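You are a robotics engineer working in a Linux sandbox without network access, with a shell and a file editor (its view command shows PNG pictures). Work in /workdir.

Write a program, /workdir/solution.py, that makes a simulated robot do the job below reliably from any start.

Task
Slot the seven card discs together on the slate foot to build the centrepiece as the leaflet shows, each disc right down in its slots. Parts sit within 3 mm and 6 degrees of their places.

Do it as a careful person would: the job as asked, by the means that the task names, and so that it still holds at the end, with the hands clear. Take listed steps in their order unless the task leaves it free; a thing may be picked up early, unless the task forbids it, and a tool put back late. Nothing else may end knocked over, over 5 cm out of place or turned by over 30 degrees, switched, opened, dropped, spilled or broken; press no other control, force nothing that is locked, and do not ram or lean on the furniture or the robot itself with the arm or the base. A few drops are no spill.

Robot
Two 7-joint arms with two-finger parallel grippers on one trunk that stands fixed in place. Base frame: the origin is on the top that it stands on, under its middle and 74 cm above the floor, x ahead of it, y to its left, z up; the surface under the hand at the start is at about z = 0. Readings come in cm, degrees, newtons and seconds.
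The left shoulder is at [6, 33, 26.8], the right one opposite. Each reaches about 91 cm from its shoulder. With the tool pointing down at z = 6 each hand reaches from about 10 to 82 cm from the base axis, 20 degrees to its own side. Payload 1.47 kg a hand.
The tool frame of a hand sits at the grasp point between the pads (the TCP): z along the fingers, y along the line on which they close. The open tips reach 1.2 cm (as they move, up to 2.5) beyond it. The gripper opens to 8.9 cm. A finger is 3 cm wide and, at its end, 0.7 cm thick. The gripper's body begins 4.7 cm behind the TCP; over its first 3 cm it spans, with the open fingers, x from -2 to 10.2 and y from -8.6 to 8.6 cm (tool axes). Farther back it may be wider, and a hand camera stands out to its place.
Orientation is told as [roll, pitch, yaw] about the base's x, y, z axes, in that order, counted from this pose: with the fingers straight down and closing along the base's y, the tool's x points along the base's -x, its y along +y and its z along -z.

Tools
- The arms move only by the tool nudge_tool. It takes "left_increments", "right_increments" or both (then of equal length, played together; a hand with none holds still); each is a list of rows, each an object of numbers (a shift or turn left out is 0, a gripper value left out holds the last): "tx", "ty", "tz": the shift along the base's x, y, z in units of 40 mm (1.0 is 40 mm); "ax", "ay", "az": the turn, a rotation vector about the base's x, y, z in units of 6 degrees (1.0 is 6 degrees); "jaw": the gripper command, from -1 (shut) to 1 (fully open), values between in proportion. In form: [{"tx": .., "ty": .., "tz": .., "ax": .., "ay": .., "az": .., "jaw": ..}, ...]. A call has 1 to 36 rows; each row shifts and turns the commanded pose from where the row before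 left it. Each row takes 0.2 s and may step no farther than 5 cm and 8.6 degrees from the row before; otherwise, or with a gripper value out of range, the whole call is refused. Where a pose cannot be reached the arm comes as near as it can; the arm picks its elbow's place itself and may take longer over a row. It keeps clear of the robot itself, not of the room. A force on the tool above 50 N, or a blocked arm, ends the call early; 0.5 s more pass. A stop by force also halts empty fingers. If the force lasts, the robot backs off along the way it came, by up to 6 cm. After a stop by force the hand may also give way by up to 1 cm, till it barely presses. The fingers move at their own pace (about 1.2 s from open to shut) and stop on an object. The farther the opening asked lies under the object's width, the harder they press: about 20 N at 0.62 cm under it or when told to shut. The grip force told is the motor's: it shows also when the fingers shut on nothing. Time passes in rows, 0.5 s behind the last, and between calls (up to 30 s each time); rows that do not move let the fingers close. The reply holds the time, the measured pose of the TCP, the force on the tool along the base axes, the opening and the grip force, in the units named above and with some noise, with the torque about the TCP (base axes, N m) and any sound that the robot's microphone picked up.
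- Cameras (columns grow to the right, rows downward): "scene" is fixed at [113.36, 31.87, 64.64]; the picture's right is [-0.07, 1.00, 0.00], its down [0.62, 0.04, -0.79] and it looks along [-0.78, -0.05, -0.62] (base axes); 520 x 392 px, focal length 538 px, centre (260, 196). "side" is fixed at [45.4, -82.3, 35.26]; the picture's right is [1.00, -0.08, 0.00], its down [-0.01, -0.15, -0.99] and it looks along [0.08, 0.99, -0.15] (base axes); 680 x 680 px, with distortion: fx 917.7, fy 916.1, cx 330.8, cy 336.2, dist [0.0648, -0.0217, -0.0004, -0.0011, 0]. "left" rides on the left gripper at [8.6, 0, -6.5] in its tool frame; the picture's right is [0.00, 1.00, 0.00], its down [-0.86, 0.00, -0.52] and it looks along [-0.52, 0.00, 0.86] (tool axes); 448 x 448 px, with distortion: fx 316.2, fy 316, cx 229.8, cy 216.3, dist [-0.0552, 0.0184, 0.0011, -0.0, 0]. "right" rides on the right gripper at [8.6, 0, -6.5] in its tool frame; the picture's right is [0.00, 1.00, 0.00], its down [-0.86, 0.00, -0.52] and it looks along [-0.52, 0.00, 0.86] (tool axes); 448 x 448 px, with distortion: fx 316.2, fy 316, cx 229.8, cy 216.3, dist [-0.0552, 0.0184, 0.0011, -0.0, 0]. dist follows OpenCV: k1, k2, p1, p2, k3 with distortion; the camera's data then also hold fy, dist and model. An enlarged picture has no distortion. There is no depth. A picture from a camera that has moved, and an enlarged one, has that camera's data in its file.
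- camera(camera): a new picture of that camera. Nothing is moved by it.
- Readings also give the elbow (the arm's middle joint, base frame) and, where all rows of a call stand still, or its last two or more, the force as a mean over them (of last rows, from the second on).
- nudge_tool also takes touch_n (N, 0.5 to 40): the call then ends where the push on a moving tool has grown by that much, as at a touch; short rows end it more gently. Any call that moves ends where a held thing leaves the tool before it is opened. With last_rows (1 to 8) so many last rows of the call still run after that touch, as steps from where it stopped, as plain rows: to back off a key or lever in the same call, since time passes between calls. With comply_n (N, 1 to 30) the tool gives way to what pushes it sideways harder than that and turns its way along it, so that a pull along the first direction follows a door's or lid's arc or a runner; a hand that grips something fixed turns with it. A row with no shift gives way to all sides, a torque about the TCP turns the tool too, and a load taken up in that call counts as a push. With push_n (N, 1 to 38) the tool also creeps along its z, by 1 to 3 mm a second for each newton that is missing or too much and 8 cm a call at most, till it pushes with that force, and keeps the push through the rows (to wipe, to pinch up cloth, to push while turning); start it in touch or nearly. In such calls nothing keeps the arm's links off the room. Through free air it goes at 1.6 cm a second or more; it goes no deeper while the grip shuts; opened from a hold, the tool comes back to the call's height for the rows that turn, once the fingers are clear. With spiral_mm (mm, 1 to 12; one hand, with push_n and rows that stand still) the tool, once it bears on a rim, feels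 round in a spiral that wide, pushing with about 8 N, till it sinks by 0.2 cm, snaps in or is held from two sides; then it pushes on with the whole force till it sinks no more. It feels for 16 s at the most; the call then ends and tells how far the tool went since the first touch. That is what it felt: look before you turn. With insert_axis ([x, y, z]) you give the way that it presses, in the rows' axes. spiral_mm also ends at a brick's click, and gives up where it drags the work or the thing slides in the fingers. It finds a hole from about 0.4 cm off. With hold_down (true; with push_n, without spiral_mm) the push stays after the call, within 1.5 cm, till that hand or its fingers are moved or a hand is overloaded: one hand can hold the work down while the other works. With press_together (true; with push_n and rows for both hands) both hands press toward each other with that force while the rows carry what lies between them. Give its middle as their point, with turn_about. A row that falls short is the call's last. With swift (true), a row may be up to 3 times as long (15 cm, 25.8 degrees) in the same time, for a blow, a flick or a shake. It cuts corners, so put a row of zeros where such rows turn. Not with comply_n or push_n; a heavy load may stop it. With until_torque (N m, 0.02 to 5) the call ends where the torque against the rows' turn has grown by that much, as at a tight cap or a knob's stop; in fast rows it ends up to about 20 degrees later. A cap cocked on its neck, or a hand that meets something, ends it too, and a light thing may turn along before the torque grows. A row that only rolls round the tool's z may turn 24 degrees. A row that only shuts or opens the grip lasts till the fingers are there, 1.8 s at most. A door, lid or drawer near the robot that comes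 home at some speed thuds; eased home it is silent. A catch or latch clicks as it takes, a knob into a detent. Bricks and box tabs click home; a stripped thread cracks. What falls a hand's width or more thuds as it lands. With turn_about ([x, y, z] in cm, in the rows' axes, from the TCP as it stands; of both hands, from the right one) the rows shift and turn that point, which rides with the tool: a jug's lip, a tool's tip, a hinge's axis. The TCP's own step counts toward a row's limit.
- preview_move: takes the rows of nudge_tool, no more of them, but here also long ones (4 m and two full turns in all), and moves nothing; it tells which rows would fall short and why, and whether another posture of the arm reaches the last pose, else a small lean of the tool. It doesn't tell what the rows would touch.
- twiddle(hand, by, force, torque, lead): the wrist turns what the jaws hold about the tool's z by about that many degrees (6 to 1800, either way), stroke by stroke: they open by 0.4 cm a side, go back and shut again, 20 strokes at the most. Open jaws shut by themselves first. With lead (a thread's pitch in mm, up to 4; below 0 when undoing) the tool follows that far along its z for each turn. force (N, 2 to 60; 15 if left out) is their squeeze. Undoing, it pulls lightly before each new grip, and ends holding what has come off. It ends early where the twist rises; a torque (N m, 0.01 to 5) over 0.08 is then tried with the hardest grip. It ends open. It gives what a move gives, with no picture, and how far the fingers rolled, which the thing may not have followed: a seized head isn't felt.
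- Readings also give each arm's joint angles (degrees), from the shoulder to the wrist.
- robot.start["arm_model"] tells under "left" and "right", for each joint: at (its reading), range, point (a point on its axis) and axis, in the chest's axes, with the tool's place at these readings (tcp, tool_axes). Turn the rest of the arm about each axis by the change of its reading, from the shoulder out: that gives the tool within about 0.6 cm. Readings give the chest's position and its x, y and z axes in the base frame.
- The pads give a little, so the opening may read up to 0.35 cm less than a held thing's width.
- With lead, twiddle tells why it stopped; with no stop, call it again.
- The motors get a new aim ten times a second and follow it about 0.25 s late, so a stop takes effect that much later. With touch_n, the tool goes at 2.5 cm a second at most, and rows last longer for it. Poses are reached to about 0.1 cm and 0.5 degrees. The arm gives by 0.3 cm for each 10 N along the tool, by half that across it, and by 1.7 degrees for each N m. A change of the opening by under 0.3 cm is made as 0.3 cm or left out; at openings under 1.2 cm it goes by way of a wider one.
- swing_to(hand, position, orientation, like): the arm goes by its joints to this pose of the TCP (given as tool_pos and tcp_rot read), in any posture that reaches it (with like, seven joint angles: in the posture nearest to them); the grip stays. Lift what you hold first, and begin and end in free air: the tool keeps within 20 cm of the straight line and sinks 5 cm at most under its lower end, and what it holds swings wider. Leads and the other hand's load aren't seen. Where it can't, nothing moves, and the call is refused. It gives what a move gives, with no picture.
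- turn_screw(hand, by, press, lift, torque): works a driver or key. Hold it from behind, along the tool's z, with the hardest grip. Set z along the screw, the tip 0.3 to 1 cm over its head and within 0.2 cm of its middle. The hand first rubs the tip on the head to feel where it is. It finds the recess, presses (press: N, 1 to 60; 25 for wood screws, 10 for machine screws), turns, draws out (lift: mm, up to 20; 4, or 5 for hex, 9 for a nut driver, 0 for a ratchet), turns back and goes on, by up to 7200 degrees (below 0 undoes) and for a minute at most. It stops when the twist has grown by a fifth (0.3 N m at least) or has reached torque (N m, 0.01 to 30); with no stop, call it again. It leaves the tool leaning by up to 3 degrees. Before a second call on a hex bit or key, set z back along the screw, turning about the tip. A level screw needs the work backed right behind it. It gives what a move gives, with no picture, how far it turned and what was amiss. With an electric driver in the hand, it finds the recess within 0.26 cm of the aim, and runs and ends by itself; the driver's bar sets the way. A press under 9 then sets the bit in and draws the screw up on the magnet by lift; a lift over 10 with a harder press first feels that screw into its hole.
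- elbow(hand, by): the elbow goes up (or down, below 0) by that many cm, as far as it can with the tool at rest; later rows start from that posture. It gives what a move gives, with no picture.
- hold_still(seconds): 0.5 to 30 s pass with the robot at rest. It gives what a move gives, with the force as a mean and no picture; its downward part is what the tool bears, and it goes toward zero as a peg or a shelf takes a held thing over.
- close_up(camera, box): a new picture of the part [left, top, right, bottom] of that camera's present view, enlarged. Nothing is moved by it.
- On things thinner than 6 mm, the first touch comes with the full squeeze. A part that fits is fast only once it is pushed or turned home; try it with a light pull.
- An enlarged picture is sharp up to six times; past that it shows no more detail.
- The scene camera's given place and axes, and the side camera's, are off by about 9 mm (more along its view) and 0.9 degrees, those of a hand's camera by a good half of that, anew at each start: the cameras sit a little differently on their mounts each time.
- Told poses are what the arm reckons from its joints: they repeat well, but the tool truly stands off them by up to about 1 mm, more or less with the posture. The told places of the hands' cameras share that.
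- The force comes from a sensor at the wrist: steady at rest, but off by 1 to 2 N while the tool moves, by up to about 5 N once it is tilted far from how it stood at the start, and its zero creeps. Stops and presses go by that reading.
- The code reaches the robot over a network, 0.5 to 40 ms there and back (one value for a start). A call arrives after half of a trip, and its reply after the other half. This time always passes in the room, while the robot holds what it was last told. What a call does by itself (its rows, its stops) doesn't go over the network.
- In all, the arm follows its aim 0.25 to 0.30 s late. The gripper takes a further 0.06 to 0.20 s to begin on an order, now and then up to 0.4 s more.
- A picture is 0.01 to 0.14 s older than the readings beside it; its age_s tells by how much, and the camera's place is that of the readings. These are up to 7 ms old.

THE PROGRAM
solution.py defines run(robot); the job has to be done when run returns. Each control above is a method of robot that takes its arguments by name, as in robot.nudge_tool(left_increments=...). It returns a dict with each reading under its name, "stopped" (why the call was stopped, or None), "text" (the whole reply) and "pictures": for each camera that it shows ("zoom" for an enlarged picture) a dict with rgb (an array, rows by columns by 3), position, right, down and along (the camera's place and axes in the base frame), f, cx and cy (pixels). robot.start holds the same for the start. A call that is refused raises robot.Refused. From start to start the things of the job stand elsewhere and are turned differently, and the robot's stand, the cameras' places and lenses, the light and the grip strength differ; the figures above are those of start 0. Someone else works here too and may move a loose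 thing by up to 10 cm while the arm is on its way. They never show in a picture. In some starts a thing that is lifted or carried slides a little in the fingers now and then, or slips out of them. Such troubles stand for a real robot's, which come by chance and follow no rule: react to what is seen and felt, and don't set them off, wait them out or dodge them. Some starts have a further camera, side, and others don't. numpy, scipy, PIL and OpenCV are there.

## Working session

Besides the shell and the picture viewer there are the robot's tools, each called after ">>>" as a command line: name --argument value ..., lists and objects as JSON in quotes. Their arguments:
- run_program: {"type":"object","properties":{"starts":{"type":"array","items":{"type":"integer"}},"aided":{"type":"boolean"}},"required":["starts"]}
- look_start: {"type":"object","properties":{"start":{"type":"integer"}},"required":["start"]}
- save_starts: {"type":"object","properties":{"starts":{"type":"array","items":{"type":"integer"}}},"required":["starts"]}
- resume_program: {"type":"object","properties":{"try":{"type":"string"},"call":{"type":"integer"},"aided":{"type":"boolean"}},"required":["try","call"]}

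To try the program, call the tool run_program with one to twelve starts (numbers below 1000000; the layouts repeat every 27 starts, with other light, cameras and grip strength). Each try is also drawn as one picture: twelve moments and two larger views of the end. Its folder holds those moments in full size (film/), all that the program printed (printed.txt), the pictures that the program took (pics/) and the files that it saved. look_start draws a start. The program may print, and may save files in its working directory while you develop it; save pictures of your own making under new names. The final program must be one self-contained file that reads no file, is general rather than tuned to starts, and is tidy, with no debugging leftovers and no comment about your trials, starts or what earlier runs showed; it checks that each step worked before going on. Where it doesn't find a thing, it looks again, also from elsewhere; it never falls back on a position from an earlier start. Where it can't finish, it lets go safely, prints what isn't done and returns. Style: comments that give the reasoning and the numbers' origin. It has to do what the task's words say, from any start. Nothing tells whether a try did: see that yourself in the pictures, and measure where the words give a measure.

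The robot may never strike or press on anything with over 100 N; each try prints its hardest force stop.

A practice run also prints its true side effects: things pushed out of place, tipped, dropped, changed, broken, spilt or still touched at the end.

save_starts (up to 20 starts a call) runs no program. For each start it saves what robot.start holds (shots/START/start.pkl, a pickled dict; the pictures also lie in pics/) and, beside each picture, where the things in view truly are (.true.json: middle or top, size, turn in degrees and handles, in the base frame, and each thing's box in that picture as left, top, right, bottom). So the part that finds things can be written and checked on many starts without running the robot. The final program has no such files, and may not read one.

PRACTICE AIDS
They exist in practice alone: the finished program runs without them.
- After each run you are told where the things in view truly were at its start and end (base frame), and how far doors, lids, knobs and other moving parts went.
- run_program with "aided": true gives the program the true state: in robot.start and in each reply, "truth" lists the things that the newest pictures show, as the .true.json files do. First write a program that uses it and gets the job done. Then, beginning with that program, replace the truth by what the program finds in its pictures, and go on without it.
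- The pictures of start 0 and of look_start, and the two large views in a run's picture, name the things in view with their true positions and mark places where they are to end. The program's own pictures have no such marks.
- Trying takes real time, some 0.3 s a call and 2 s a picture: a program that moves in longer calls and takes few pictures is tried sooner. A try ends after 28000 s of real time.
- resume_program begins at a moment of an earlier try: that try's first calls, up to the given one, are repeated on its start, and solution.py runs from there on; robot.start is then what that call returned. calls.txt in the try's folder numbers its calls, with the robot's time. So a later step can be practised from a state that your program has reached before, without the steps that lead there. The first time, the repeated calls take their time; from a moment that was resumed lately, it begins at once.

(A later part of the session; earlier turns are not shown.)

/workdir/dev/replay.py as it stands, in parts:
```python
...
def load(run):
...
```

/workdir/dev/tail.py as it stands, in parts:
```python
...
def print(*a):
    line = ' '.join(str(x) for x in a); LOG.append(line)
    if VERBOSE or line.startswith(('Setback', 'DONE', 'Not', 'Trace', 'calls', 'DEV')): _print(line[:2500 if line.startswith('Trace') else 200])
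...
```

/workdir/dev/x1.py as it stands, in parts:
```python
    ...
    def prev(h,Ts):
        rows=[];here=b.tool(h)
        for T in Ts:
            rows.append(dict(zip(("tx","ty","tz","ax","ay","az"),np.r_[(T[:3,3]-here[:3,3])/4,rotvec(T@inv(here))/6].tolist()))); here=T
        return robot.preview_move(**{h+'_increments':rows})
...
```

```bash
cd /workdir; cat src/j_job.py
```

```text
# ---------------------------------------------------------------- the job

HOVER = 3.0                     # a disc waits this far above its seat; its rim meets those below at 2.1 to 2.4
HOME = 0.5                      # from here down it is past the necks of its own slots, at 0.74, the last that can hold it up
MOUTHS = (0, 0, -2.7)           # midway between the mouths of a disc's lower slots
# Views for measuring a hand's camera: turn, height, shift aside.  Turning about the tool's axis
# shows where the camera is; shifting shows how it is turned.
ROUND = ((-80, 12, 0), (-40, 22, 8), (0, 11, 0), (40, 22, -8), (80, 12, 0))
CAMERA_PLAY = (2, 2, 2)         # how far off a hand's camera can place a thing before that: 5 mm and half a degree, thrice over
LOOKOUT = 38.0                  # TCP height for overviews: above the leaflet with room to spare
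STALLS = 4                      # after so many failures with one hold, the disc is set down and taken anew
SETBACKS = 60                   # so many steps may fail before the job is given up


class Job:
    def __init__(self, robot):
        self.tower, self.racks, self.leaflet = Tower(), [Rack(4), Rack(3)], Leaflet()
        self.body = Body(robot, [self.tower, self.leaflet, *self.racks])
        self.lost = list(self.body.things)      # things to look for before any other move
        self.glances = []           # whole pictures taken since anything was last missed
        self.looks = {}             # for each disc in a rack, how badly it fits each kind of card
        self.trying = None          # (hand, pose) of the stroke that the present step has chosen
        self.tare = 0.0             # what the wrist bore just before the present disc was taken
        self.straightened = []      # the disc, for each time that one was stood upright in its slots
        self.stalls = 0             # steps that have failed with the present disc in the fingers

    # Finding the foot, the racks and the leaflet

    def free_places(self, thing, last):
        """Where a thing may stand: near where it last did, or else anywhere in the arms' reach."""
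        step = 10 if thing is self.leaflet else 15
        if last is not None:
            # Things get moved by up to 10 cm; the rest is for the cameras' errors.
            places = places_in(last[:2, 3] - 18, last[:2, 3] + 18, 1.5, angles(last)[0] + np.arange(-60, 61, step))
        elif thing is self.leaflet:
            places = places_in((-40, -80), (90, 80), 2.0, np.arange(0, 360, step))
        else:
            places = places_in((-30, -80), (86, 80), 1.5, np.arange(0, 180, step))
        return places[distance(np.insert(places[:, :2], 2, 1, axis=1), self.sure_solids()) > 2.5]

    def sure_solids(self):
        return [solid for thing in self.body.known() if thing not in self.lost for solid in thing.solids()]

    def free_hands(self):
        """The hands whose cameras no disc covers."""
        load = self.body.load
        return [hand for hand in HANDS if not (load and load.by_rim and load.hand == hand)]

    def overlook(self, thing, T, earlier):
        """Take a hand's camera to where it sees a place well, a rack's discs by their faces, but not as earlier views did."""
        choices = []
        for hand, more, back in itertools.product(self.free_hands(), range(0, 360, 30), (4, 12, 22)):
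            penalty, height = abs(back - 12) / 2, LOOKOUT
            if thing is self.leaflet:
                penalty, height, back = abs(wrap(more - 90)) / 10, LOOKOUT + 7, back + 10
            elif thing in self.racks:
                penalty += (0, 2, 12, 30)[abs(int(wrap(more - 90, 180))) // 30]
            tool = viewpoint((*T[:2, 3], 0), angles(T)[0] + more, height, back)
            eye = carry(tool, self.body.mounts[hand][:3, 3])
            penalty += sum(max(20 - math.dist(eye, view.camera[:3, 3]), 0) for view in earlier)
            choices.append((penalty + self.reluctance(hand), hand, tool))
        return self.body.visit(choices)

    def reluctance(self, hand):
        """A hand whose camera has been measured sees more truly than the other."""
        return 12 * (hand not in self.body.camera_errors)

    def confirm(self, thing, hand, T):
        """Whether the thing's edges are there, in an enlarged picture; if so it is placed by them."""
        view = self.body.look(hand, corners(grown(thing.solids(T), 2.5)), still=True)
        # The colours tell little of how the round foot is turned.
        fits = []
        for more in sorted(range(-80, 81, 20), key=abs) if thing is self.tower else (0,):
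            fits.append(locate(thing, T @ pose(yaw=more), [view], (*CAMERA_PLAY, 12), self.body.strays()))
            if fits[-1][1].support() > 0.8:
                break
        found, fit = max(fits, key=lambda entry: entry[1].support())
        print("   parts", [round(fit.support(part=i), 2) for i in range(len(thing.parts))])  #D
        # Each disc has to be there, or the long rack could pass for the short one.
        whole = thing is self.tower or all(fit.support(part=i) > 0.45 for i in range(1, len(thing.parts)))
        # Two small fins could fit other edges by chance; the many edges of a row or a pile of discs cannot.
        if not whole or fit.support() < (0.7 if thing is self.tower and len(thing.parts) == len(PAIR) else 0.5):
            return False
        if distance(np.array([where[:3, 3] for where, _ in thing.solids(found)]), self.sure_solids()).min() < 1:
            return False
        thing.T = found
        for disc in thing.discs() if thing in self.racks else ():
            self.note_card(view, thing, disc)
        thing.T = pose(z=-found[2, 3]) @ found
        return True

    def find(self, thing):
        """Look where the pictures so far suggest; a look in vain counts against that place next time."""
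        body, refuted, earlier = self.body, [], []
        for attempt in range(10):
            places = self.free_places(thing, thing.T if attempt < 3 else None)
            middle = np.mean([known.T[:2, 3] for known in body.known()] or [(30, 0)], 0)
            (score, T), (second, _) = likeliest(thing, self.glances, places, 2, middle, refuted)
            print("find", thing.name, attempt, round(score, 2), round(second, 2), T[:2, 3], round(angles(T)[0]))  #D
            if thing is self.leaflet and score > 0.4 and second < 0.7 * score:
                thing.T = T
                return True
            try:
                hand = self.overlook(thing, T, earlier)
            except NoWay:
                refuted.append(T)
                continue
            earlier.append(body.look(hand))
            self.glances.append(Glance(earlier[-1]))
            if thing is not self.leaflet:
                near = places[np.hypot(*(places[:, :2] - T[:2, 3]).T) < 20]
                (score, seen), = likeliest(thing, self.glances[-1:], near, refuted=refuted)
                # Doubt is to choose between places, but it also pushes the best one aside, by up to a rack's pitch.
                (_, seen), = likeliest(thing, self.glances[-1:], near[np.hypot(*(near[:, :2] - seen[:2, 3]).T) < RACK_PITCH + 1])
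                print("   seen", round(score, 2), seen[:2, 3], round(angles(seen)[0]))  #D
                if score > 0.15 and self.confirm(thing, hand, seen):
                    return True
                refuted += [T, seen] if math.dist(T[:2, 3], seen[:2, 3]) > 2 else [T]
        return False

    def survey(self):
        """Find the things that stand on the table, with the hands above all of them."""
        body = self.body
        standing = [thing for thing in self.lost if not isinstance(thing, Stray)]
        for hand in HANDS:
            # Straight up first: a hand may be beside the leaflet.
            if body.tool(hand)[2, 3] < LOOKOUT - 1:
                body.lift(hand, LOOKOUT - body.tool(hand)[2, 3], touch_n=15)
            if body.opening(hand) > RIM_GAP:
                body.jaws(hand, GAP)
        body.floor = LEAFLET_TOP
        self.glances = [Glance(body.look(camera, still=True)) for camera in ("scene", *self.free_hands())]
        for thing in standing:
            if not self.find(thing):
                if thing is not self.leaflet:
                    raise Trouble(f"the {thing.name} was not found")
                print("The leaflet was not seen anywhere near the work.")
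            self.lost.remove(thing)
        body.floor = 0.0
        self.sort_cards()

    # Telling the discs apart

    def note_card(self, view, rack, disc):
        """Add what a picture shows of a disc's colour and slots."""
        seen = misfits(view, rack.T @ disc.place, rack.plates(disc))
        self.looks[disc] = self.looks.get(disc, []) + [seen] * bool(seen)

    def sort_cards(self):
        """Share out, as they fit best, the colours that the leaflet lists and that are still in the racks."""
        racked, wanted = [disc for rack in self.racks for disc in rack.discs()], list(LEVELS)
        taken = [disc for thing in self.body.things if thing not in self.racks for disc in thing.discs()]
        for disc in taken + ([self.body.load.disc] if self.body.load else []):
            wanted.remove(disc.colour)
        costs = [[sum(seen[colour] for seen in self.looks[disc]) for colour in wanted] for disc in racked]
        for i, k in zip(*linear_sum_assignment(np.reshape(costs, (len(racked), len(wanted))))):
            racked[i].colour, racked[i].plate = wanted[k], DISC[wanted[k]]

    # Finding a disc that has got loose

    def regard(self, T, hands, points, earlier=(), without=None, near=None):
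        """A hand's picture of the face of the disc at T, enlarged to the points, from another side than the earlier ones."""
        body, choices = self.body, []
        others = [(plate, inv(where)) for plate, where in body.plates(without) if math.dist(where[:2, 3], T[:2, 3]) < 30]
        outline, normal = carry(T, ring(RADIUS - 0.3, 12)), T[:3, 1]
        bearing = math.degrees(math.atan2(normal[1], normal[0]))
        # Over a disc that the other hand is at, there is only room farther off and aslant.
        stances = list(itertools.product([5], (16, 28, 40), (0, 25, 45)) if body.exits else
                       itertools.product((0, 5, 10), (0, 7, 14), [0]))
        for hand in hands:
            arm = body.spheres(other(hand))[:-1 if body.exits else 0]
            for more, (back, up, slant) in itertools.product(range(0, 360, 30), stances):
                tool = viewpoint(T[:3, 3], bearing + more, max(14, 18 - T[2, 3]) + up, back, slant=slant)
                eye = carry(tool, body.mounts[hand][:3, 3])
                hiders = others + [(plate, inv(where)) for plate, where in fingers(tool, body.opening(hand))]
                hidden = np.any([plate.hides(carry(to, eye), carry(to, outline)) for plate, to in hiders], 0)
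                sight = np.linspace(outline, eye, 20)
                hidden |= np.any(np.linalg.norm(sight[..., None, :] - arm[:, :3], axis=3) < arm[:, 3], (0, 2))
                ray = unit(eye - T[:3, 3])
                alike = sum(max(ray @ unit(view.camera[:3, 3] - T[:3, 3]) - 0.8, 0) for view in earlier)
                edge_on = max((0.7 if body.exits else 0.5) - abs(ray @ normal), 0)
                penalty = up / 2 + 30 * hidden.mean() + 80 * edge_on + 120 * alike
                choices.append((penalty + 2 * self.reluctance(hand), hand, tool))
        hand = body.visit(choices, near)
        return hand, body.look(hand, points)

    def seek(self, stray):
        """Look for a loose disc where it was lost, then farther and farther round that place."""
        body, (disc,) = self.body, stray.parts
        stray.T, traces, refuted = None, [], []
        things, solids = body.known(), body.solids() + body.bases
        spots = [(0, 0)] * 2 + [xy for radius in (18, 38) for xy in ring(radius, radius // 4)[:, ::2]]
        for spot in spots:
            if np.any(spot) and outside(stray.near[:2] + spot, ConvexHull(body.table)) > 5:
                continue
            try:
                hand = self.overlook(stray, pose(*stray.near[:2] + spot), [trace.view for trace in traces])
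            except NoWay:
                continue
            traces.append(Trace(body.look(hand), disc.colour, things, body.table))
            score, T = likeliest_disc(traces, solids, stray.near, refuted)
            print("seek", spot, round(score, 2), T[:3, 3], T[:3, 1])  #D
            debug_trace(traces[-1], T)  #D
            hands, views, tried = HANDS, [], []
            # Two closer pictures from different sides fix its pose; more are taken if its edges do not fit yet.
            while score > 0.06 and len(tried) < 4:
                tried.append(T)
                try:
                    hand, view = self.regard(T, hands, around(T, 4.5), views)
                except NoWay:
                    break
                hands, traces = [hand], traces + [Trace(view, disc.colour, things, body.table)]
                score, T = likeliest_disc(traces[-len(tried) - 1:], solids, stray.near, refuted)
                views = [view for view in views + [view] if view.inside(view.project(around(T, 0))).mean() > 0.6][-3:]
                print("   closer", round(score, 2), T[:3, 3], T[:3, 1])  #D
                debug_trace(traces[-1], T)  #D
                if len(views) > 1:
                    found, fit = loose_fit(disc.plate, T, views, body.plates())
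                    debug("stray", fit, found, (found[:3, 1], round(fit.slot_support(), 2)))  #D
                    # Seen edge-on, a disc would fit any two straight lines.
                    faced = max(abs(facing(view, found)) for view in views) > 0.25
                    if faced and fit.support() > 0.62 and fit.least_support() > 0.45 and fit.slot_support() > 0.55:
                        stray.T, stray.near = found, found[:3, 3]
                        return self.account_for(stray)
            refuted += tried
        raise Trouble(f"the {stray.name} was not found")

    def account_for(self, stray):
        """A disc that has come to rest in a seat where it belongs is left there."""
        (disc,), tower = stray.parts, self.tower
        self.lost.remove(stray)
        for seat in tower.free_seats() if disc.colour == LEVELS[len(tower.discs())] else ():
            if seated(disc, inv(tower.T @ seat) @ stray.T):
                self.body.things.remove(stray)
                return tower.put_on(disc, seat)

    # Measuring a hand's camera

    def calibrate(self, hand):
        """Measure how a hand's camera really sits, from views of the tower or, if that is out of reach, of a rack."""
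        body = self.body
        if hand in body.camera_errors:
            return
        planner, views = body.planner(hand, alone=True), []

        def stance(thing, yaw, height, aside, back=0):
            return viewpoint((*thing.T[:2, 3], thing.top()), yaw, height, back, aside)

        def effort(thing, ahead):
            costs = [planner.posture(stance(thing, ahead + more, height, aside))[0] for more, height, aside in ROUND]
< truncated lines 253-503 >
...is=[0, 0, -1])
        body.move(hand, body.tool(hand) @ pose(z=-STANDOFF))
        body.withdraw()
        body.jaws(hand, GAP)
        raise Astray(disc, T[:3, 3] + 0.7 * way, "had to be shifted")

    # Bringing it to its seat

    def deliver(self):
        """Seat the disc that is being carried, or pass it to the other hand if that gets it there more surely."""
        body, routes = self.body, Routes(self.body, self.tower)
        if body.load.by_rim:
            self.look_at_load()
        cost, stroke, seat, same = routes.seating(body.load)
        if cost < HANDOVER or cost < routes.indirect(body.load):
            body.load.place = body.load.place @ same
            self.trying = body.load.hand, stroke.work
            self.calibrate(body.load.hand)
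            self.insert(seat, stroke)
        else:
            self.hand_over(*routes.meeting(body.load))

    def look_at_load(self, also=np.zeros((0, 3))):
        """Measure how the disc sits in the fingers; returns the picture, which takes in some other points too."""
        body, load = self.body, self.body.load
        tool = body.tool(load.hand)
        # Of a disc held by its faces the camera sees the rim on its own side.
        strip = carry(tool, load.place[:3, 3] + [(1.6, 0, -3.2), (RADIUS, 0, 1.5)])
        view = body.look(load.hand, np.vstack([around(tool @ load.place, 0.7) if load.by_rim else strip, also]))
        if load.hand in body.camera_errors:
            body.load = in_fingers(view, load, body.tool(load.hand))
        return view

    def views_across(self, cameras=(), also=np.zeros((0, 3)), near=None):
        """Pictures of the face of a disc that is held by its faces: by the other hand, then by these fixed cameras."""
        body, load = self.body, self.body.load
        T = body.tool(load.hand) @ load.place
        points = np.vstack([around(T, 2), around(pose(z=-2) @ T, 2), also])
        with contextlib.suppress(NoWay):
            yield self.regard(T, [other(load.hand)], points, near=near)[1]
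        for camera in cameras:
            if abs(facing(body.lenses[camera], T)) > 0.35:
                yield body.look(camera, around(pose(z=-2) @ T, 5.5))

    def look_across(self, seat, cameras=()):
        """Measure, over its seat, where the disc has slid to in the fingers; tells whether it could be made out."""
        body, tower = self.body, self.tower
        bearers = np.vstack([around(tower.T @ part.place, 1) for part in tower.bearers(seat)])
        for view in self.views_across(cameras, bearers):
            # With the tower in the same picture, the camera's errors drop out.
            tool = body.tool(body.load.hand)
            hiders = fingers(tool, THICK) + [(body.load.disc.plate, tool @ body.load.place)]
            found, fit = locate(tower, tower.T, [view], (2.5, 2.5, 2.5, 2), hiders)
            view.camera = tower.T @ inv(found) @ view.camera
            seen = in_plane(view, body.load, tool, body.plates()) if fit.support() > tower.least_support else None
            if seen:
                body.load = seen
                return True
        return False

    def hand_over(self, hold, postures):
        body, giver, taker = self.body, self.body.load.hand, hold.hand
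        (there, back), (_, ready) = postures
        body.jaws(taker, GAP + 0.6)
        body.go(giver, there, [back])
        body.exits[giver] = body.tool(giver)
        # It is the same place on the disc that is taken, however the disc has slid meanwhile.
        if not body.load.by_rim and taker in body.camera_errors:
            for view in self.views_across(near=ready):
                body.load = in_plane(view, body.load, body.tool(giver), []) or body.load
        body.swing(taker, ready)
        body.exits[taker] = body.tool(taker)
        if body.load.by_rim:
            self.look_at_load()
        T = body.tool(giver) @ body.load.place
        if apart(T @ inv(hold.place), body.tool(taker)) > 25:
            raise Trouble(f"the {hold.disc.colour} disc has turned in the fingers")
        body.move(taker, T @ inv(hold.place) @ pose(z=-STANDOFF - 1), touch_n=8)
        body.reach(taker, T @ inv(hold.place), hold.place[:3, 3])
        body.pinch(hold)
        body.exits = {giver: body.tool(giver) @ pose(z=-12)}
        opening, body.load = body.load.opening + 1, Hold(taker, hold.disc, inv(body.tool(taker)) @ T).squared()
        body.jaws(giver, opening)
        body.withdraw()
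        body.jaws(giver, GAP)

    def aim(self, seat, spread):
        """Measure the tower and the held disc against each other, along and across its plane; returns where the seat is."""
        body, tower = self.body, self.tower
        tops = np.vstack([around(tower.T @ part.place, 0.3) for part in tower.bearers(seat)])
        view = self.look_at_load(tops[tops[:, 2] > tops[:, 2].mean() - 1])
        held = [(body.load.disc.plate, body.tool(body.load.hand) @ body.load.place)]
        found, fit = locate(tower, tower.T, [view], (spread, spread, 0.05, 3 * spread), held + body.strays())
        if fit.support() < tower.least_support:
            raise Missing(tower)
        tower.T = found
        self.look_across(seat)
        print("   aimed", body.load.place[:3, 3], round(body.load.spin(), 1))  #D
        return tower.T @ seat

    def miss(self, berth):
        """How far the mouths of the carried disc's slots are from where they belong, in the berth's frame."""
        load = self.body.load
        return carry(inv(berth) @ self.body.tool(load.hand) @ load.place, MOUTHS) - MOUTHS

    def lower(self, berth, touch):
        """Line the disc up over a berth and go down until it touches; tells whether that was at the height of the berth."""
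        body, hand = self.body, self.body.load.hand
        goal = berth @ inv(body.load.place)
        body.settle(hand, pose(z=body.tool(hand)[2, 3] - goal[2, 3]) @ goal, carry(body.load.place, MOUTHS))
        # The arm gives by about 0.15 before the touch is felt, so it is sent well past that.
        touched = body.move(hand, pose(z=-0.45) @ goal, touch_n=touch)
        print("   lowered", bool(touched), (body.tool(hand) - goal)[:3, 3], body.readings[hand + "_ft_force"])  #D
        if not touched and self.miss(berth)[2] > HOME:
            raise NoWay(f"the {hand} arm falls short of the seat")
        return -0.3 < self.miss(berth)[2] < HOME

    def insert(self, seat, stroke):
        body, hand = self.body, self.body.load.hand
        fixed = [camera for camera in body.lenses if camera not in HANDS]
        body.begin(hand, stroke)
        berth = self.aim(seat, 1.5)
        # The flares forgive 0.15 either way; later tries are a little firmer, and that much to each side.
        for aside, touch in ((0, 4), (0, 6), (0.15, 6), (-0.15, 6)):
            if body.move(hand, pose(z=HOVER) @ berth @ inv(body.load.place), touch_n=4):
                body.lift(hand, 1.0)        # it has slid down in the fingers
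            berth = self.aim(seat, 0.25)
            home = self.lower(berth @ pose(aside), touch)
            # If the hand stops at another height, the disc is beside its slots or else has just slid in the fingers.
            if home or (self.look_across(seat, fixed) and np.abs(self.miss(berth)).max() < HOME):
                self.tower.put_on(body.let_go().disc, seat)
                self.stalls = 0
                return
            print("   across", round(self.miss(berth)[2], 2))  #D
            body.lift(hand, HOVER - self.miss(berth)[2])
        raise Trouble(f"the {body.load.disc.colour} disc does not go into its slots")

    def set_down(self):
        """Put the disc that is being carried on a free spot of the table, between the tower and the robot."""
        body, load = self.body, self.body.load
        planner, solids = body.planner(load.hand, alone=True), body.hindrances()
        lowest = max(carry(load.place, ring(RADIUS, 36))[:, 2].max(), tip_reach(load.width))
        anchors = [thing.T[:2, 3] for thing in (self.tower, *self.racks)] + [arm.shoulder[:2] for arm in body.arms.values()]
        spots = np.insert(RANDOM.dirichlet(np.ones(len(anchors)), 300) @ anchors, 2, 0, axis=1)
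        merits = np.minimum(distance(spots, solids), 12) - np.linalg.norm(spots - self.tower.T[:3, 3], axis=1) / 10
        strokes = [planner.stroke(viewpoint(spot, yaw, lowest + 0.5), load.opening, solids)
                   for spot in spots[np.argsort(-merits)[:60:6]] for yaw in range(0, 360, 60)]
        stroke = min(strokes, key=lambda stroke: stroke.cost)
        body.begin(load.hand, stroke)
        body.move(load.hand, pose(z=-1.5) @ stroke.work, touch_n=3)
        body.let_go()
        body.withdraw()
        raise Astray(load.disc, stroke.work[:3, 3], "was set down")

    def straighten(self, disc):
        """Stand a disc upright in its slots, between fingers that do not quite grip it; tells whether there was a way."""
        body, tower, options = self.body, self.tower, []
        hands = [other(body.load.hand)] if body.load else HANDS
        for hand, spin, flip in itertools.product(hands, range(-30, 31, 15), (0, 180)):
            grasp = disc.place @ pose(yaw=flip, spin=spin) @ pose(z=REACH) @ DOWN
            stroke = body.planner(hand, alone=True).stroke(tower.T @ grasp, GAP, body.hindrances(disc))
            options.append((stroke.cost + abs(spin) / 3 + self.reluctance(hand), hand, grasp, stroke))
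        cost, hand, grasp, stroke = min(options, key=lambda option: option[0])
        if cost == np.inf:
            return False
        print("straighten", hand, round(cost, 1))  #D
        self.straightened.append(disc)
        self.calibrate(hand)
        body.jaws(hand, GAP)
        body.begin(hand, stroke)
        view = body.look(hand, corners(grown(tower.outline(), 1)))
        found, fit = locate(tower, tower.T, [view], (0.6, 0.6, 0.05, 2), body.strays())
        if fit.support() < tower.least_support:
            raise Missing(tower)
        tower.T = found
        body.reach(hand, tower.T @ grasp, (0, 0, 0))
        # With 1 mm to spare on each side it leans by a degree at most, and from there it settles upright.
        body.jaws(hand, THICK + 0.2)
        body.jaws(hand, GAP)
        return True

    def check(self, disc):
        """See that a disc is right down in its slots; a second picture, from another side, has to bear out a doubt."""
        body, tower, views, trouble = self.body, self.tower, [], Missing(self.tower)
        for _ in range(2):
            seat = tower.T @ disc.place
            views.append(self.regard(seat, HANDS, around(seat, 3), views, disc)[1])
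            found, fit = locate(tower, tower.T, views[-1:], (0.6, 0.6, 0.05, 2), body.strays())
            if fit.support() < tower.least_support:
                continue
            tower.T, seat = found, found @ disc.place
            T, fit = free_fit(disc.plate, seat, views[-1:], (0.15, 0.05, 0.5, 1, 2, 1), body.plates(disc), search=True)
            print("CHECK", disc.colour, (inv(seat) @ T)[:3, 3], rotvec(inv(seat) @ T), round(fit.support(), 2), round(fit.slot_support(), 2))  #D
            if fit.support() > 0.65 and seated(disc, inv(seat) @ T):
                # The play in the slots lets it lean by nearly 4 degrees, which the next level's flares would not forgive.
                leans = abs(angles(inv(seat) @ T)[2]) > 2 and self.straightened.count(disc) < 3
                if not (leans and self.straighten(disc)):
                    tower.remove(disc)
                    tower.parts.append(disc)
                return
            trouble = Astray(disc, seat[:3, 3], "is not right down in its slots")
        raise trouble

    # The whole job

    def burdened(self):
        """Whether the next disc lies loose on the tower; it is taken off before those below it are judged or touched."""
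        return any(disc.colour == LEVELS[len(self.tower.discs())]
                   and distance(carry(thing.T @ disc.place, ring(RADIUS, 60)), self.tower.solids()).min() < 0.5
                   for thing in self.body.known() if isinstance(thing, Stray) for disc in thing.discs())

    def step(self):
        """Do the next thing; returns False when nothing is left to do."""
        self.trying, load = None, self.body.load
        self.body.withdraw()
        if any(not isinstance(thing, Stray) for thing in self.lost):
            self.survey()
        elif load and (self.lost or self.stalls >= STALLS):
            self.stalls = 0
            self.set_down()
        elif self.lost:
            self.seek(self.lost[0])
        elif self.tower.unchecked() and not (load.by_rim if load else self.burdened()):
            self.check(self.tower.unchecked()[0])
        elif load:
            self.deliver()
        elif self.tower.free_seats():
            print("=====", LEVELS[len(self.tower.discs())], self.body.readings["time"])  #D
            self.fetch()
        else:
            return False
        return True

    def take_in(self, trouble):
        """Bring what is known of the things into line with a step that failed."""
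        body = self.body
        # Only the leaflet stands tall enough to be in a swing's way, if it has been moved.
        thing = self.leaflet if isinstance(trouble, Bump) else trouble.thing if isinstance(trouble, Missing) else None
        if thing and thing not in self.lost:
            self.lost.append(thing)
        self.stalls = self.stalls + 1 if body.load else 0
        self.tower.unsettle()
        if self.trying and not isinstance(trouble, (Bump, Missing, Astray)):
            body.failed.append(self.trying)
        if isinstance(trouble, Astray):
            for thing in body.things:
                thing.remove(trouble.disc)
            body.things = [thing for thing in body.things if thing.parts] + [Stray(trouble.disc, trouble.near)]
            self.lost.append(body.things[-1])

    def build(self):
        for _ in range(SETBACKS):
            try:
                while self.step():
                    pass
                print("DONE", self.body.readings["time"])  #D
                return print("All seven discs are down in their slots.")
            except Exception as trouble:        # a refused call or a fit that breaks down is a failed step like any other
                print("Setback:", trouble)
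                self.take_in(trouble)
        self.give_up()

    def give_up(self):
        """Put down whatever is in the fingers, and say what is left to do."""
        for _ in range(3):          # each try draws new spots to put it on
            with contextlib.suppress(Trouble, self.body.robot.Refused):
                self.body.withdraw()
                if self.body.load:
                    self.set_down()
        left = LEVELS[len(self.tower.discs()) - len(self.tower.unchecked()):]
        print("Not done: these discs were not seen to be down in their slots:", ", ".join(left))


def run(robot):
    Job(robot).build()
```

```bash
cd /workdir; sed -n 245,510p src/j_job.py
```

```text
            return
        planner, views = body.planner(hand, alone=True), []

        def stance(thing, yaw, height, aside, back=0):
            return viewpoint((*thing.T[:2, 3], thing.top()), yaw, height, back, aside)

        def effort(thing, ahead):
            costs = [planner.posture(stance(thing, ahead + more, height, aside))[0] for more, height, aside in ROUND]
            return np.minimum(costs, 100).sum() + (0 if thing is self.tower else 150 - 10 * len(thing.discs()))

        rounds = [(effort(self.tower, ahead), self.tower, ahead) for ahead in range(0, 360, 20)]
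        if min(entry[0] for entry in rounds) > 110:
            rounds += [(effort(rack, ahead), rack, ahead) for rack in self.racks for ahead in range(0, 360, 20)]
        _, thing, ahead = min(rounds, key=lambda entry: entry[0])
        for more, height, aside in ROUND:
            body.visit([(abs(turned) / 4 + abs(up) + abs(shift) + 2 * back, hand,
                         stance(thing, ahead + more + turned, height + up, aside + shift, back))
                        for turned, up, shift, back in itertools.product((0, -25, 25), (0, 8, -6), (0, -6, 6), (0, 8, 16))])
            view = body.look(hand, corners(grown(thing.outline(), 2)))
            T, fit = locate(thing, thing.T, [view], (*CAMERA_PLAY, 5))
            if fit.support() < thing.least_support:
                body.failed.append((hand, body.tool(hand)))
                raise Missing(thing)
            screens = [(part.plate, T @ part.place) for part in thing.screens if part.colour]
            fit = Fit([view], lambda x: thing.laid_out(T @ twist(x)), (0.3, 0.3, 0.5, 2, 2, 2), screens).refine()
            views.append((view.camera, T @ twist(fit.x)))
        level, middle = pose(*thing.T[:2, 3], 0, angles(thing.T)[0]), pose(z=thing.top() - 2)

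        def misses(x):
            """x: the thing's pose as this arm reckons it, and the camera's error."""
            found = [inv(level @ middle @ twist(x[:6])) @ camera @ twist(x[6:]) @ inv(camera) @ seen @ middle
                     for camera, seen in views]
            # A degree counts as a mm.  Upright views cannot tell the camera's height from the table's, which is 0.
            return np.r_[np.ravel([[*D[:3, 3], *(rotvec(D) / 10)] for D in found]), x[2], x[3:5] / 50, x[6:] / 100]

        solution = least_squares(misses, np.zeros(12))
        print("calibration", hand, solution.x, np.abs(solution.fun).max().round(3))  #D
        if np.abs(solution.fun).max() > 0.15:
            raise Missing(thing)
        body.camera_errors[hand] = twist(solution.x[6:])
        thing.T = level @ pose(*solution.x[:2], 0, solution.x[5])

    # Picking a disc up

    def choose(self, discs, routes):
        """The handiest of the (thing, disc, pose), and the hold to take it in: (thing, hold, stroke), or None."""
        body, options = self.body, []
        for thing, disc, T in discs:
            for (penalty, place), hand in itertools.product(list(grips(T, body.hindrances(disc))), HANDS):
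                hold = Hold(hand, disc, place)
                options.append((penalty + self.reluctance(hand) + routes.cost(hold), thing, hold, T))
        best, choice = np.inf, None
        for cost, thing, hold, T in sorted(options, key=lambda option: option[0]):
            if cost >= best:
                break
            stroke = routes.planners[hold.hand].stroke(T @ inv(hold.place), hold.opening, body.hindrances(hold.disc), STANDOFF)
            if cost + stroke.cost < best:
                best, choice = cost + stroke.cost, (thing, hold, stroke)
        if choice: print("choose", round(best, 1), choice[0].name, choice[1].hand, "rim" * choice[1].by_rim, "tilt", round(tilt(choice[2].work)), "route", round(routes.cost(choice[1]), 1))  #D
        return choice

    def measure(self, thing, disc, views, spread):
        """Fit a disc that is about to be taken to the pictures, and note where it is; tells whether it is there."""
        T, fit = free_fit(disc.plate, thing.T @ disc.place, views, spread, self.body.plates(disc), search=True)
        debug("measure", fit, T, (fit.x, round(fit.slot_support(), 2)))  #D
        # A loose disc may also have been spun since it was last seen.
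        there = fit.least_support() > 0.55 and (thing in self.racks or fit.slot_support() > 0.45)
        if there:
            disc.place = inv(thing.T) @ levelled(T)
        return there

    def take(self, thing, hold, stroke, then=()):
        """Close the fingers on a disc; tells whether it has, as a close look may show it to be of another colour."""
        body, hand, disc, colour = self.body, hold.hand, hold.disc, hold.disc.colour
        self.trying = hand, stroke.work
        self.calibrate(hand)
        # Seen by its face, a disc shows where it is in its plane and how it is spun.
        T = thing.T @ disc.place
        views = [self.regard(T, [hand], around(T, 3), without=disc, near=stroke.at_far)[1]]
        trouble = Astray(disc, T[:3, 3], "is not where it was")
        if thing in self.racks:
            found, fit = locate(thing, thing.T, views, (1.5, 1.5, 0.2, 4))
            if fit.support() > thing.least_support:
                thing.T = found
            else:
                trouble = Missing(thing)
        if not self.measure(thing, disc, views, (0.4, 0.4, 0.3, 3, 4, 3)):
            raise trouble
        if thing in self.racks:
            self.note_card(views[0], thing, disc)
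            self.sort_cards()
            if disc.colour != colour:
                return False
        T, middle, planned = thing.T @ disc.place, hold.place[:3, 3], stroke
        stroke = body.planner(hand, alone=True).stroke(T @ inv(hold.place), hold.opening, body.hindrances(disc), STANDOFF,
                                                       planned.at_work)
        # A few millimetres can rule the planned posture out and leave only a contorted one; another hold is better then.
        if stroke.cost > planned.cost + 30:
            raise NoWay(f"the {hand} hand cannot take the {colour} disc as planned")
        body.jaws(hand, hold.opening)
        body.begin(hand, stroke, then)
        # From just before it, it shows where the fingers have to go, and that it is still there.
        body.reach(hand, stroke.near, middle)
        views.append(body.look(hand, around(T, 1.0)))
        if not self.measure(thing, disc, views, (0.15, 0.15, 0.1, 1, 2, 1)):
            raise Trouble(f"the {colour} disc has moved")
        T = thing.T @ disc.place
        body.reach(hand, T @ inv(hold.place), middle)
        if hold.by_rim:
            body.move(hand, body.tool(hand) @ pose(z=DEPTH - tip_reach(hold.width) + middle[2]), step=0.2, touch_n=3)
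        self.tare = body.weight(hand)
        body.pinch(hold)
        thing.remove(disc)
        if isinstance(thing, Stray):
            body.things.remove(thing)
        body.load = Hold(hand, disc, inv(body.tool(hand)) @ T).squared()
        return True

    def fetch(self):
        """Pick up a disc of the colour that is next; a loose one goes first, as it may be in the others' way."""
        body, colour = self.body, LEVELS[len(self.tower.discs())]
        discs = [(thing, disc, levelled(thing.T @ disc.place)) for thing in body.known() if thing is not self.tower
                 for disc in thing.discs() if disc.colour == colour]
        loose, routes = [entry for entry in discs if isinstance(entry[0], Stray)], Routes(body, self.tower)
        choice = self.choose(loose, routes)
        if not choice and any(self.prop_up(*entry, routes) or self.shift(*entry[1:], routes) for entry in loose):
            return
        choice = choice or self.choose([entry for entry in discs if entry[0] in self.racks], routes)
        if not choice:
            raise Missing((loose or discs)[0][0], f"offers no hold for the next step ({colour})")
        thing, hold, stroke = choice
        # The other hand's camera too is measured before the disc is in the air, if that hand may do the seating.
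        taker = other(hold.hand)
        if routes.passes_on(hold) and min(routes.direct(taker, hold.disc, spin) for spin in range(150, 211, 15)) < np.inf:
            self.calibrate(taker)
        seating = routes.seating(hold)[1]
        if self.take(thing, hold, stroke, [seating.at_far, seating.at_work] if seating else []):
            if isinstance(thing, Stray):
                self.ease_out()
            self.lift_off()

    def ease_out(self):
        """A disc that has fallen into a groove aslant can jam and take the rack along; upright it has play."""
        body, load = self.body, self.body.load
        tool = body.tool(load.hand)
        T = tool @ load.place
        lean = math.degrees(math.asin(T[2, 1]))
        # A frame at the middle of the groove's depth, with y across it.
        groove = pose(*T[:3, 3], angles(T)[0], lean=lean) @ pose(z=(RACK_TOP - RACK_DISC_Z - RADIUS) / 2)
        if abs(lean) > 15 or distance(groove[:3, 3], body.solids()) > -0.2:
            return
        for more in (0, -2, 2):
            righted = groove @ pose(lean=more - lean) @ inv(groove) @ tool
            body.move(load.hand, righted, touch_n=5)
            body.lift(load.hand, 2, touch_n=15)
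            # A disc weighs under 0.1 N; even one end of the short rack weighs 0.6.
            borne = body.weight(load.hand) - self.tare
            print("   eased out", round(lean, 1), more, round(borne, 2))  #D
            if borne < 0.45:
                return
            body.move(load.hand, righted, touch_n=5)
        body.let_go()
        raise Astray(load.disc, T[:3, 3], "is jammed in a groove")

    def lift_off(self):
        """Raise the disc that has just been taken; one that lies partly under something is first drawn out."""
        body, load = self.body, self.body.load
        tool, solids, spheres = body.tool(load.hand), body.solids(), with_disc(load)

        def merit(shift):
            path = [pose(*shift[:2], rise) @ tool for rise in np.arange(0.6, 16, 0.4)] + [pose(*shift[:2] / 2, 0.4) @ tool]
            return min(room(path, spheres, solids), 0) - np.linalg.norm(shift) / 100

        shifts = [np.zeros(2)] + [length * xy for length in (1.5, 3) for xy in ring(1, 12)[:, ::2] if load.by_rim]
        shift = pose(*max(shifts, key=merit))
        body.move(load.hand, pose(z=0.4 if shift[:2, 3].any() else 2) @ shift @ tool, touch_n=15)
        body.withdraw()

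    def prop_up(self, stray, disc, T, routes):
        """Lean a disc that lies flat on the table on the edge of a rack or of the foot; tells whether there was a way.

        On the table the very ends of the fingers only just get hold of its rim, so it is kept low;
        once it leans they can reach well past the rim.
        """
        if T[2, 3] > 0.5:
            return False
        body, place = self.body, pose(z=tip_reach(2 * RADIUS) - THICK / 2, lean=90)
        solids, spheres = body.hindrances(disc), with_disc(Hold(None, disc, place))
        best, choice, sequels = np.inf, None, {}
        ledges = [ledge for thing in body.known() for ledge in thing.ledges()]
        for penalty, path in sorted(proppings(T, ledges), key=lambda option: option[0]):
            if penalty >= best:
                break
            # The poses at the two ends rule most ways out, and are quickly checked.
            if room(path[::len(path) - 1], spheres, solids) < -0.15 or room(glide(*path)[2:], spheres, solids) < 0.1:
                continue
            # A ledge is of use only if the disc can be taken from it.
            spot = tuple(path[-1][:2, 3].round(1))
            if spot not in sequels:
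                sequel = self.choose([(stray, disc, pose(z=-0.3) @ path[-1] @ place)], routes)
                sequels[spot] = sequel[2].cost if sequel else np.inf
            for hand, planner in routes.planners.items() if sequels[spot] < np.inf else ():
                stroke = planner.stroke(path[0], RIM_GAP, solids, STANDOFF)
                if stroke.cost == np.inf:
                    continue
                more, there = planner.posture(path[-1], stroke.at_work, at_work=True)
                cost = penalty + stroke.cost + more + sequels[spot] + self.reluctance(hand)
                if cost < best:
                    best, choice = cost, (hand, stroke, path, there)
        if choice is None:
            return False
        hand, stroke, path, there = choice
        print("prop", round(best, 1), hand, path[0][:3, 3], path[-1][:3, 3], len(path))  #D
        self.take(stray, Hold(hand, disc, inv(path[0]) @ T), stroke, [there])
        body.lift(hand, 0.6)        # half of this only takes the tips' pressure off the table
        for tool in path[1:]:
            body.move(hand, tool)
        T = pose(z=-0.3) @ body.tool(hand) @ body.let_go().place
        body.things.append(Stray(disc, T[:3, 3], T))
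        return True

    def shift(self, disc, T, routes):
        """Move a disc that no hold gets at towards free table, with shut fingertips; tells whether there was a way."""
        body, best, choice = self.body, np.inf, None
        solids, shut, table = body.hindrances(disc), hand_balls(0), ConvexHull(body.table)

        def cramp(spot):
            """A disc is best left with room for the open fingers and the palm, and far from the table's edge."""
            low, high = distance(np.array([(*spot, 1), (*spot, 7)]), solids)
            return 10 * max(6 - low, 0) + 5 * max(10 - high, 0) + 20 * max(outside(spot, table) + 10, 0)

        ways = shiftings(T, body.solids(disc) + body.bases, cramp)
        for penalty, presses, start, way in sorted(ways, key=lambda option: option[0]):
            if penalty >= best:
                break
            end = pose(*way) @ start
            # Pressing fingers may follow the disc right down to the table, and the rest of the hand with them.
            low = pose(z=-presses * (1 + min(T[2, 3], FOOT_TOP)))
            if (room([start, end], shut, solids) < 0.15 or room(glide(start, end), shut, solids) < 0.15
                    or room(glide(low @ start, low @ end), shut[shut[:, 3] > 1.5], body.hindrances()) < 0.15):
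                continue
            for hand, planner in routes.planners.items():
                stroke = planner.stroke(start, 0, body.hindrances(), STANDOFF)
                leaving = planner.stroke(end, 0, solids, STANDOFF) if penalty + stroke.cost < best else Stroke()
                cost = penalty + stroke.cost + leaving.cost
                if cost < best and np.abs(leaving.at_work - stroke.at_work).max() < 45:
                    best, choice = cost, (hand, stroke, presses, way, leaving.at_work)
        if choice is None:
            return False
        hand, stroke, presses, way, there = choice
        print("shift", round(best, 1), hand, "press" * presses, stroke.work[:3, 3], "tilt", round(tilt(stroke.work)), way)  #D
        body.failed.append((hand, stroke.work))     # should the disc stay where it is, another way is tried next
        body.jaws(hand, 0)
        body.begin(hand, stroke, [there])
        blocked = body.move(hand, stroke.near, touch_n=3) or body.move(hand, stroke.work, touch_n=3)
        if not presses and not blocked:
            body.move(hand, pose(*way) @ body.tool(hand), touch_n=3)
        elif presses and body.lift(hand, -2.5, step=0.2, touch_n=3):
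            body.move(hand, pose(*way) @ body.tool(hand), step=0.3, push_n=4, insert_axis=[0, 0, -1])
        body.move(hand, body.tool(hand) @ pose(z=-STANDOFF))
        body.withdraw()
        body.jaws(hand, GAP)
        raise Astray(disc, T[:3, 3] + 0.7 * way, "had to be shifted")

    # Bringing it to its seat
```

```bash
cd /workdir; cat > dev/t_dips.py <<'E'
import sys,pickle,glob,os
for d in sorted(glob.glob('/workdir/runs/*')):
    n=os.path.basename(d)
    if int(n[:3])<40 or not os.path.exists(d+'/log.pkl'): continue
    try: st,L=pickle.load(open(d+'/log.pkl','rb'))
    except Exception as e: continue
    shut={'left':False,'right':False}; prev={}
    for i,(c,k,r) in enumerate(L,1):
        if isinstance(r,str): continue
        for h in shut:
            rows=k.get(h+'_increments')
            if rows and 'jaw' in rows[0]: shut[h]=rows[0]['jaw']==-1; prev[h]=None
            if h+'_gripper_width' not in r: continue
            w,g=r[h+'_gripper_width'],r[h+'_grip_force']
            if shut[h]:
                ok=0.12<w<0.55 and g>10
                if prev.get(h) and not ok:
                    nx=[(x[2][h+'_gripper_width'],x[2][h+'_grip_force'],x[2]['time']) for x in L[i:i+4] if not isinstance(x[2],str) and h+'_grip_force' in x[2]][:2]
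                    print(n,i,c,h,'t',r['time'],'w',w,'g',g,(r.get('stopped') or '')[:45],nx)
                prev[h]=ok
E
python3 dev/t_dips.py
```

```text
040_start7 251 nudge_tool left t 355.9 w 0.0 g 22.9 stopped in row 2 (left hand): the held thing  [(0.0, 22.6, 356.9), (0.0, 22.8, 358.6)]
041_start20 281 nudge_tool left t 433.9 w 0.23 g 6.6  [(0.23, 25.2, 435.1), (0.23, 24.6, 436.4)]
041_start20 321 nudge_tool right t 485.1 w 0.0 g 6.7  [(0.0, 22.1, 485.5), (0.0, 22.7, 486.4)]
041_start24 826 swing_to left t 1247.1 w 0.0 g 18.7 stopped (left hand): the held thing left the  [(0.0, 18.2, 1249.3)]
041_start4 48 nudge_tool right t 64.1 w 0.0 g 20.8 stopped in row 3 (right hand): the held thing [(0.0, 22.1, 65.1), (0.0, 21.7, 67.2)]
041_start4 630 swing_to right t 926.2 w 0.0 g 22.9 stopped (right hand): the held thing left the [(0.0, 22.4, 928.1)]
047_start109 103 nudge_tool left t 149.7 w 0.25 g 3.9  [(0.25, 24.2, 150.8), (0.25, 24.1, 152.2)]
056_start24 527 nudge_tool left t 768.3 w 0.0 g 18.6 stopped in row 2 (left hand): the held thing  [(0.0, 18.3, 769.3), (0.0, 18.2, 770.8)]
056_start4 396 nudge_tool left t 591.4 w 0.0 g 23.3 stopped in row 4 (left hand): the held thing  [(0.0, 22.9, 592.3), (0.0, 23.0, 594.9)]
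060_start124 275 nudge_tool left t 380.2 w 0.0 g 23.0 stopped in row 2 (left hand): the held thing  [(0.0, 22.5, 381.1), (0.0, 22.4, 383.2)]
060_start126 77 nudge_tool left t 122.5 w 0.24 g 7.6  [(0.24, 24.5, 123.7), (0.24, 25.0, 127.0)]
060_start129 311 nudge_tool right t 438.9 w 0.25 g 3.8  [(0.25, 21.6, 439.9), (0.25, 21.7, 441.9)]
061_start137 50 nudge_tool left t 77.3 w 0.28 g 0.2  [(0.24, 24.7, 79.2), (0.24, 25.2, 81.0)]
061_start137 89 swing_to left t 140.2 w 0.0 g 20.0 stopped (left hand): the held thing left the  [(0.0, 20.4, 141.5), (0.0, 20.4, 142.5)]
061_start143 308 nudge_tool right t 445.2 w 0.0 g 22.8 stopped in row 2 (right hand): the held thing [(0.0, 22.2, 446.1), (0.0, 22.6, 448.9)]
```

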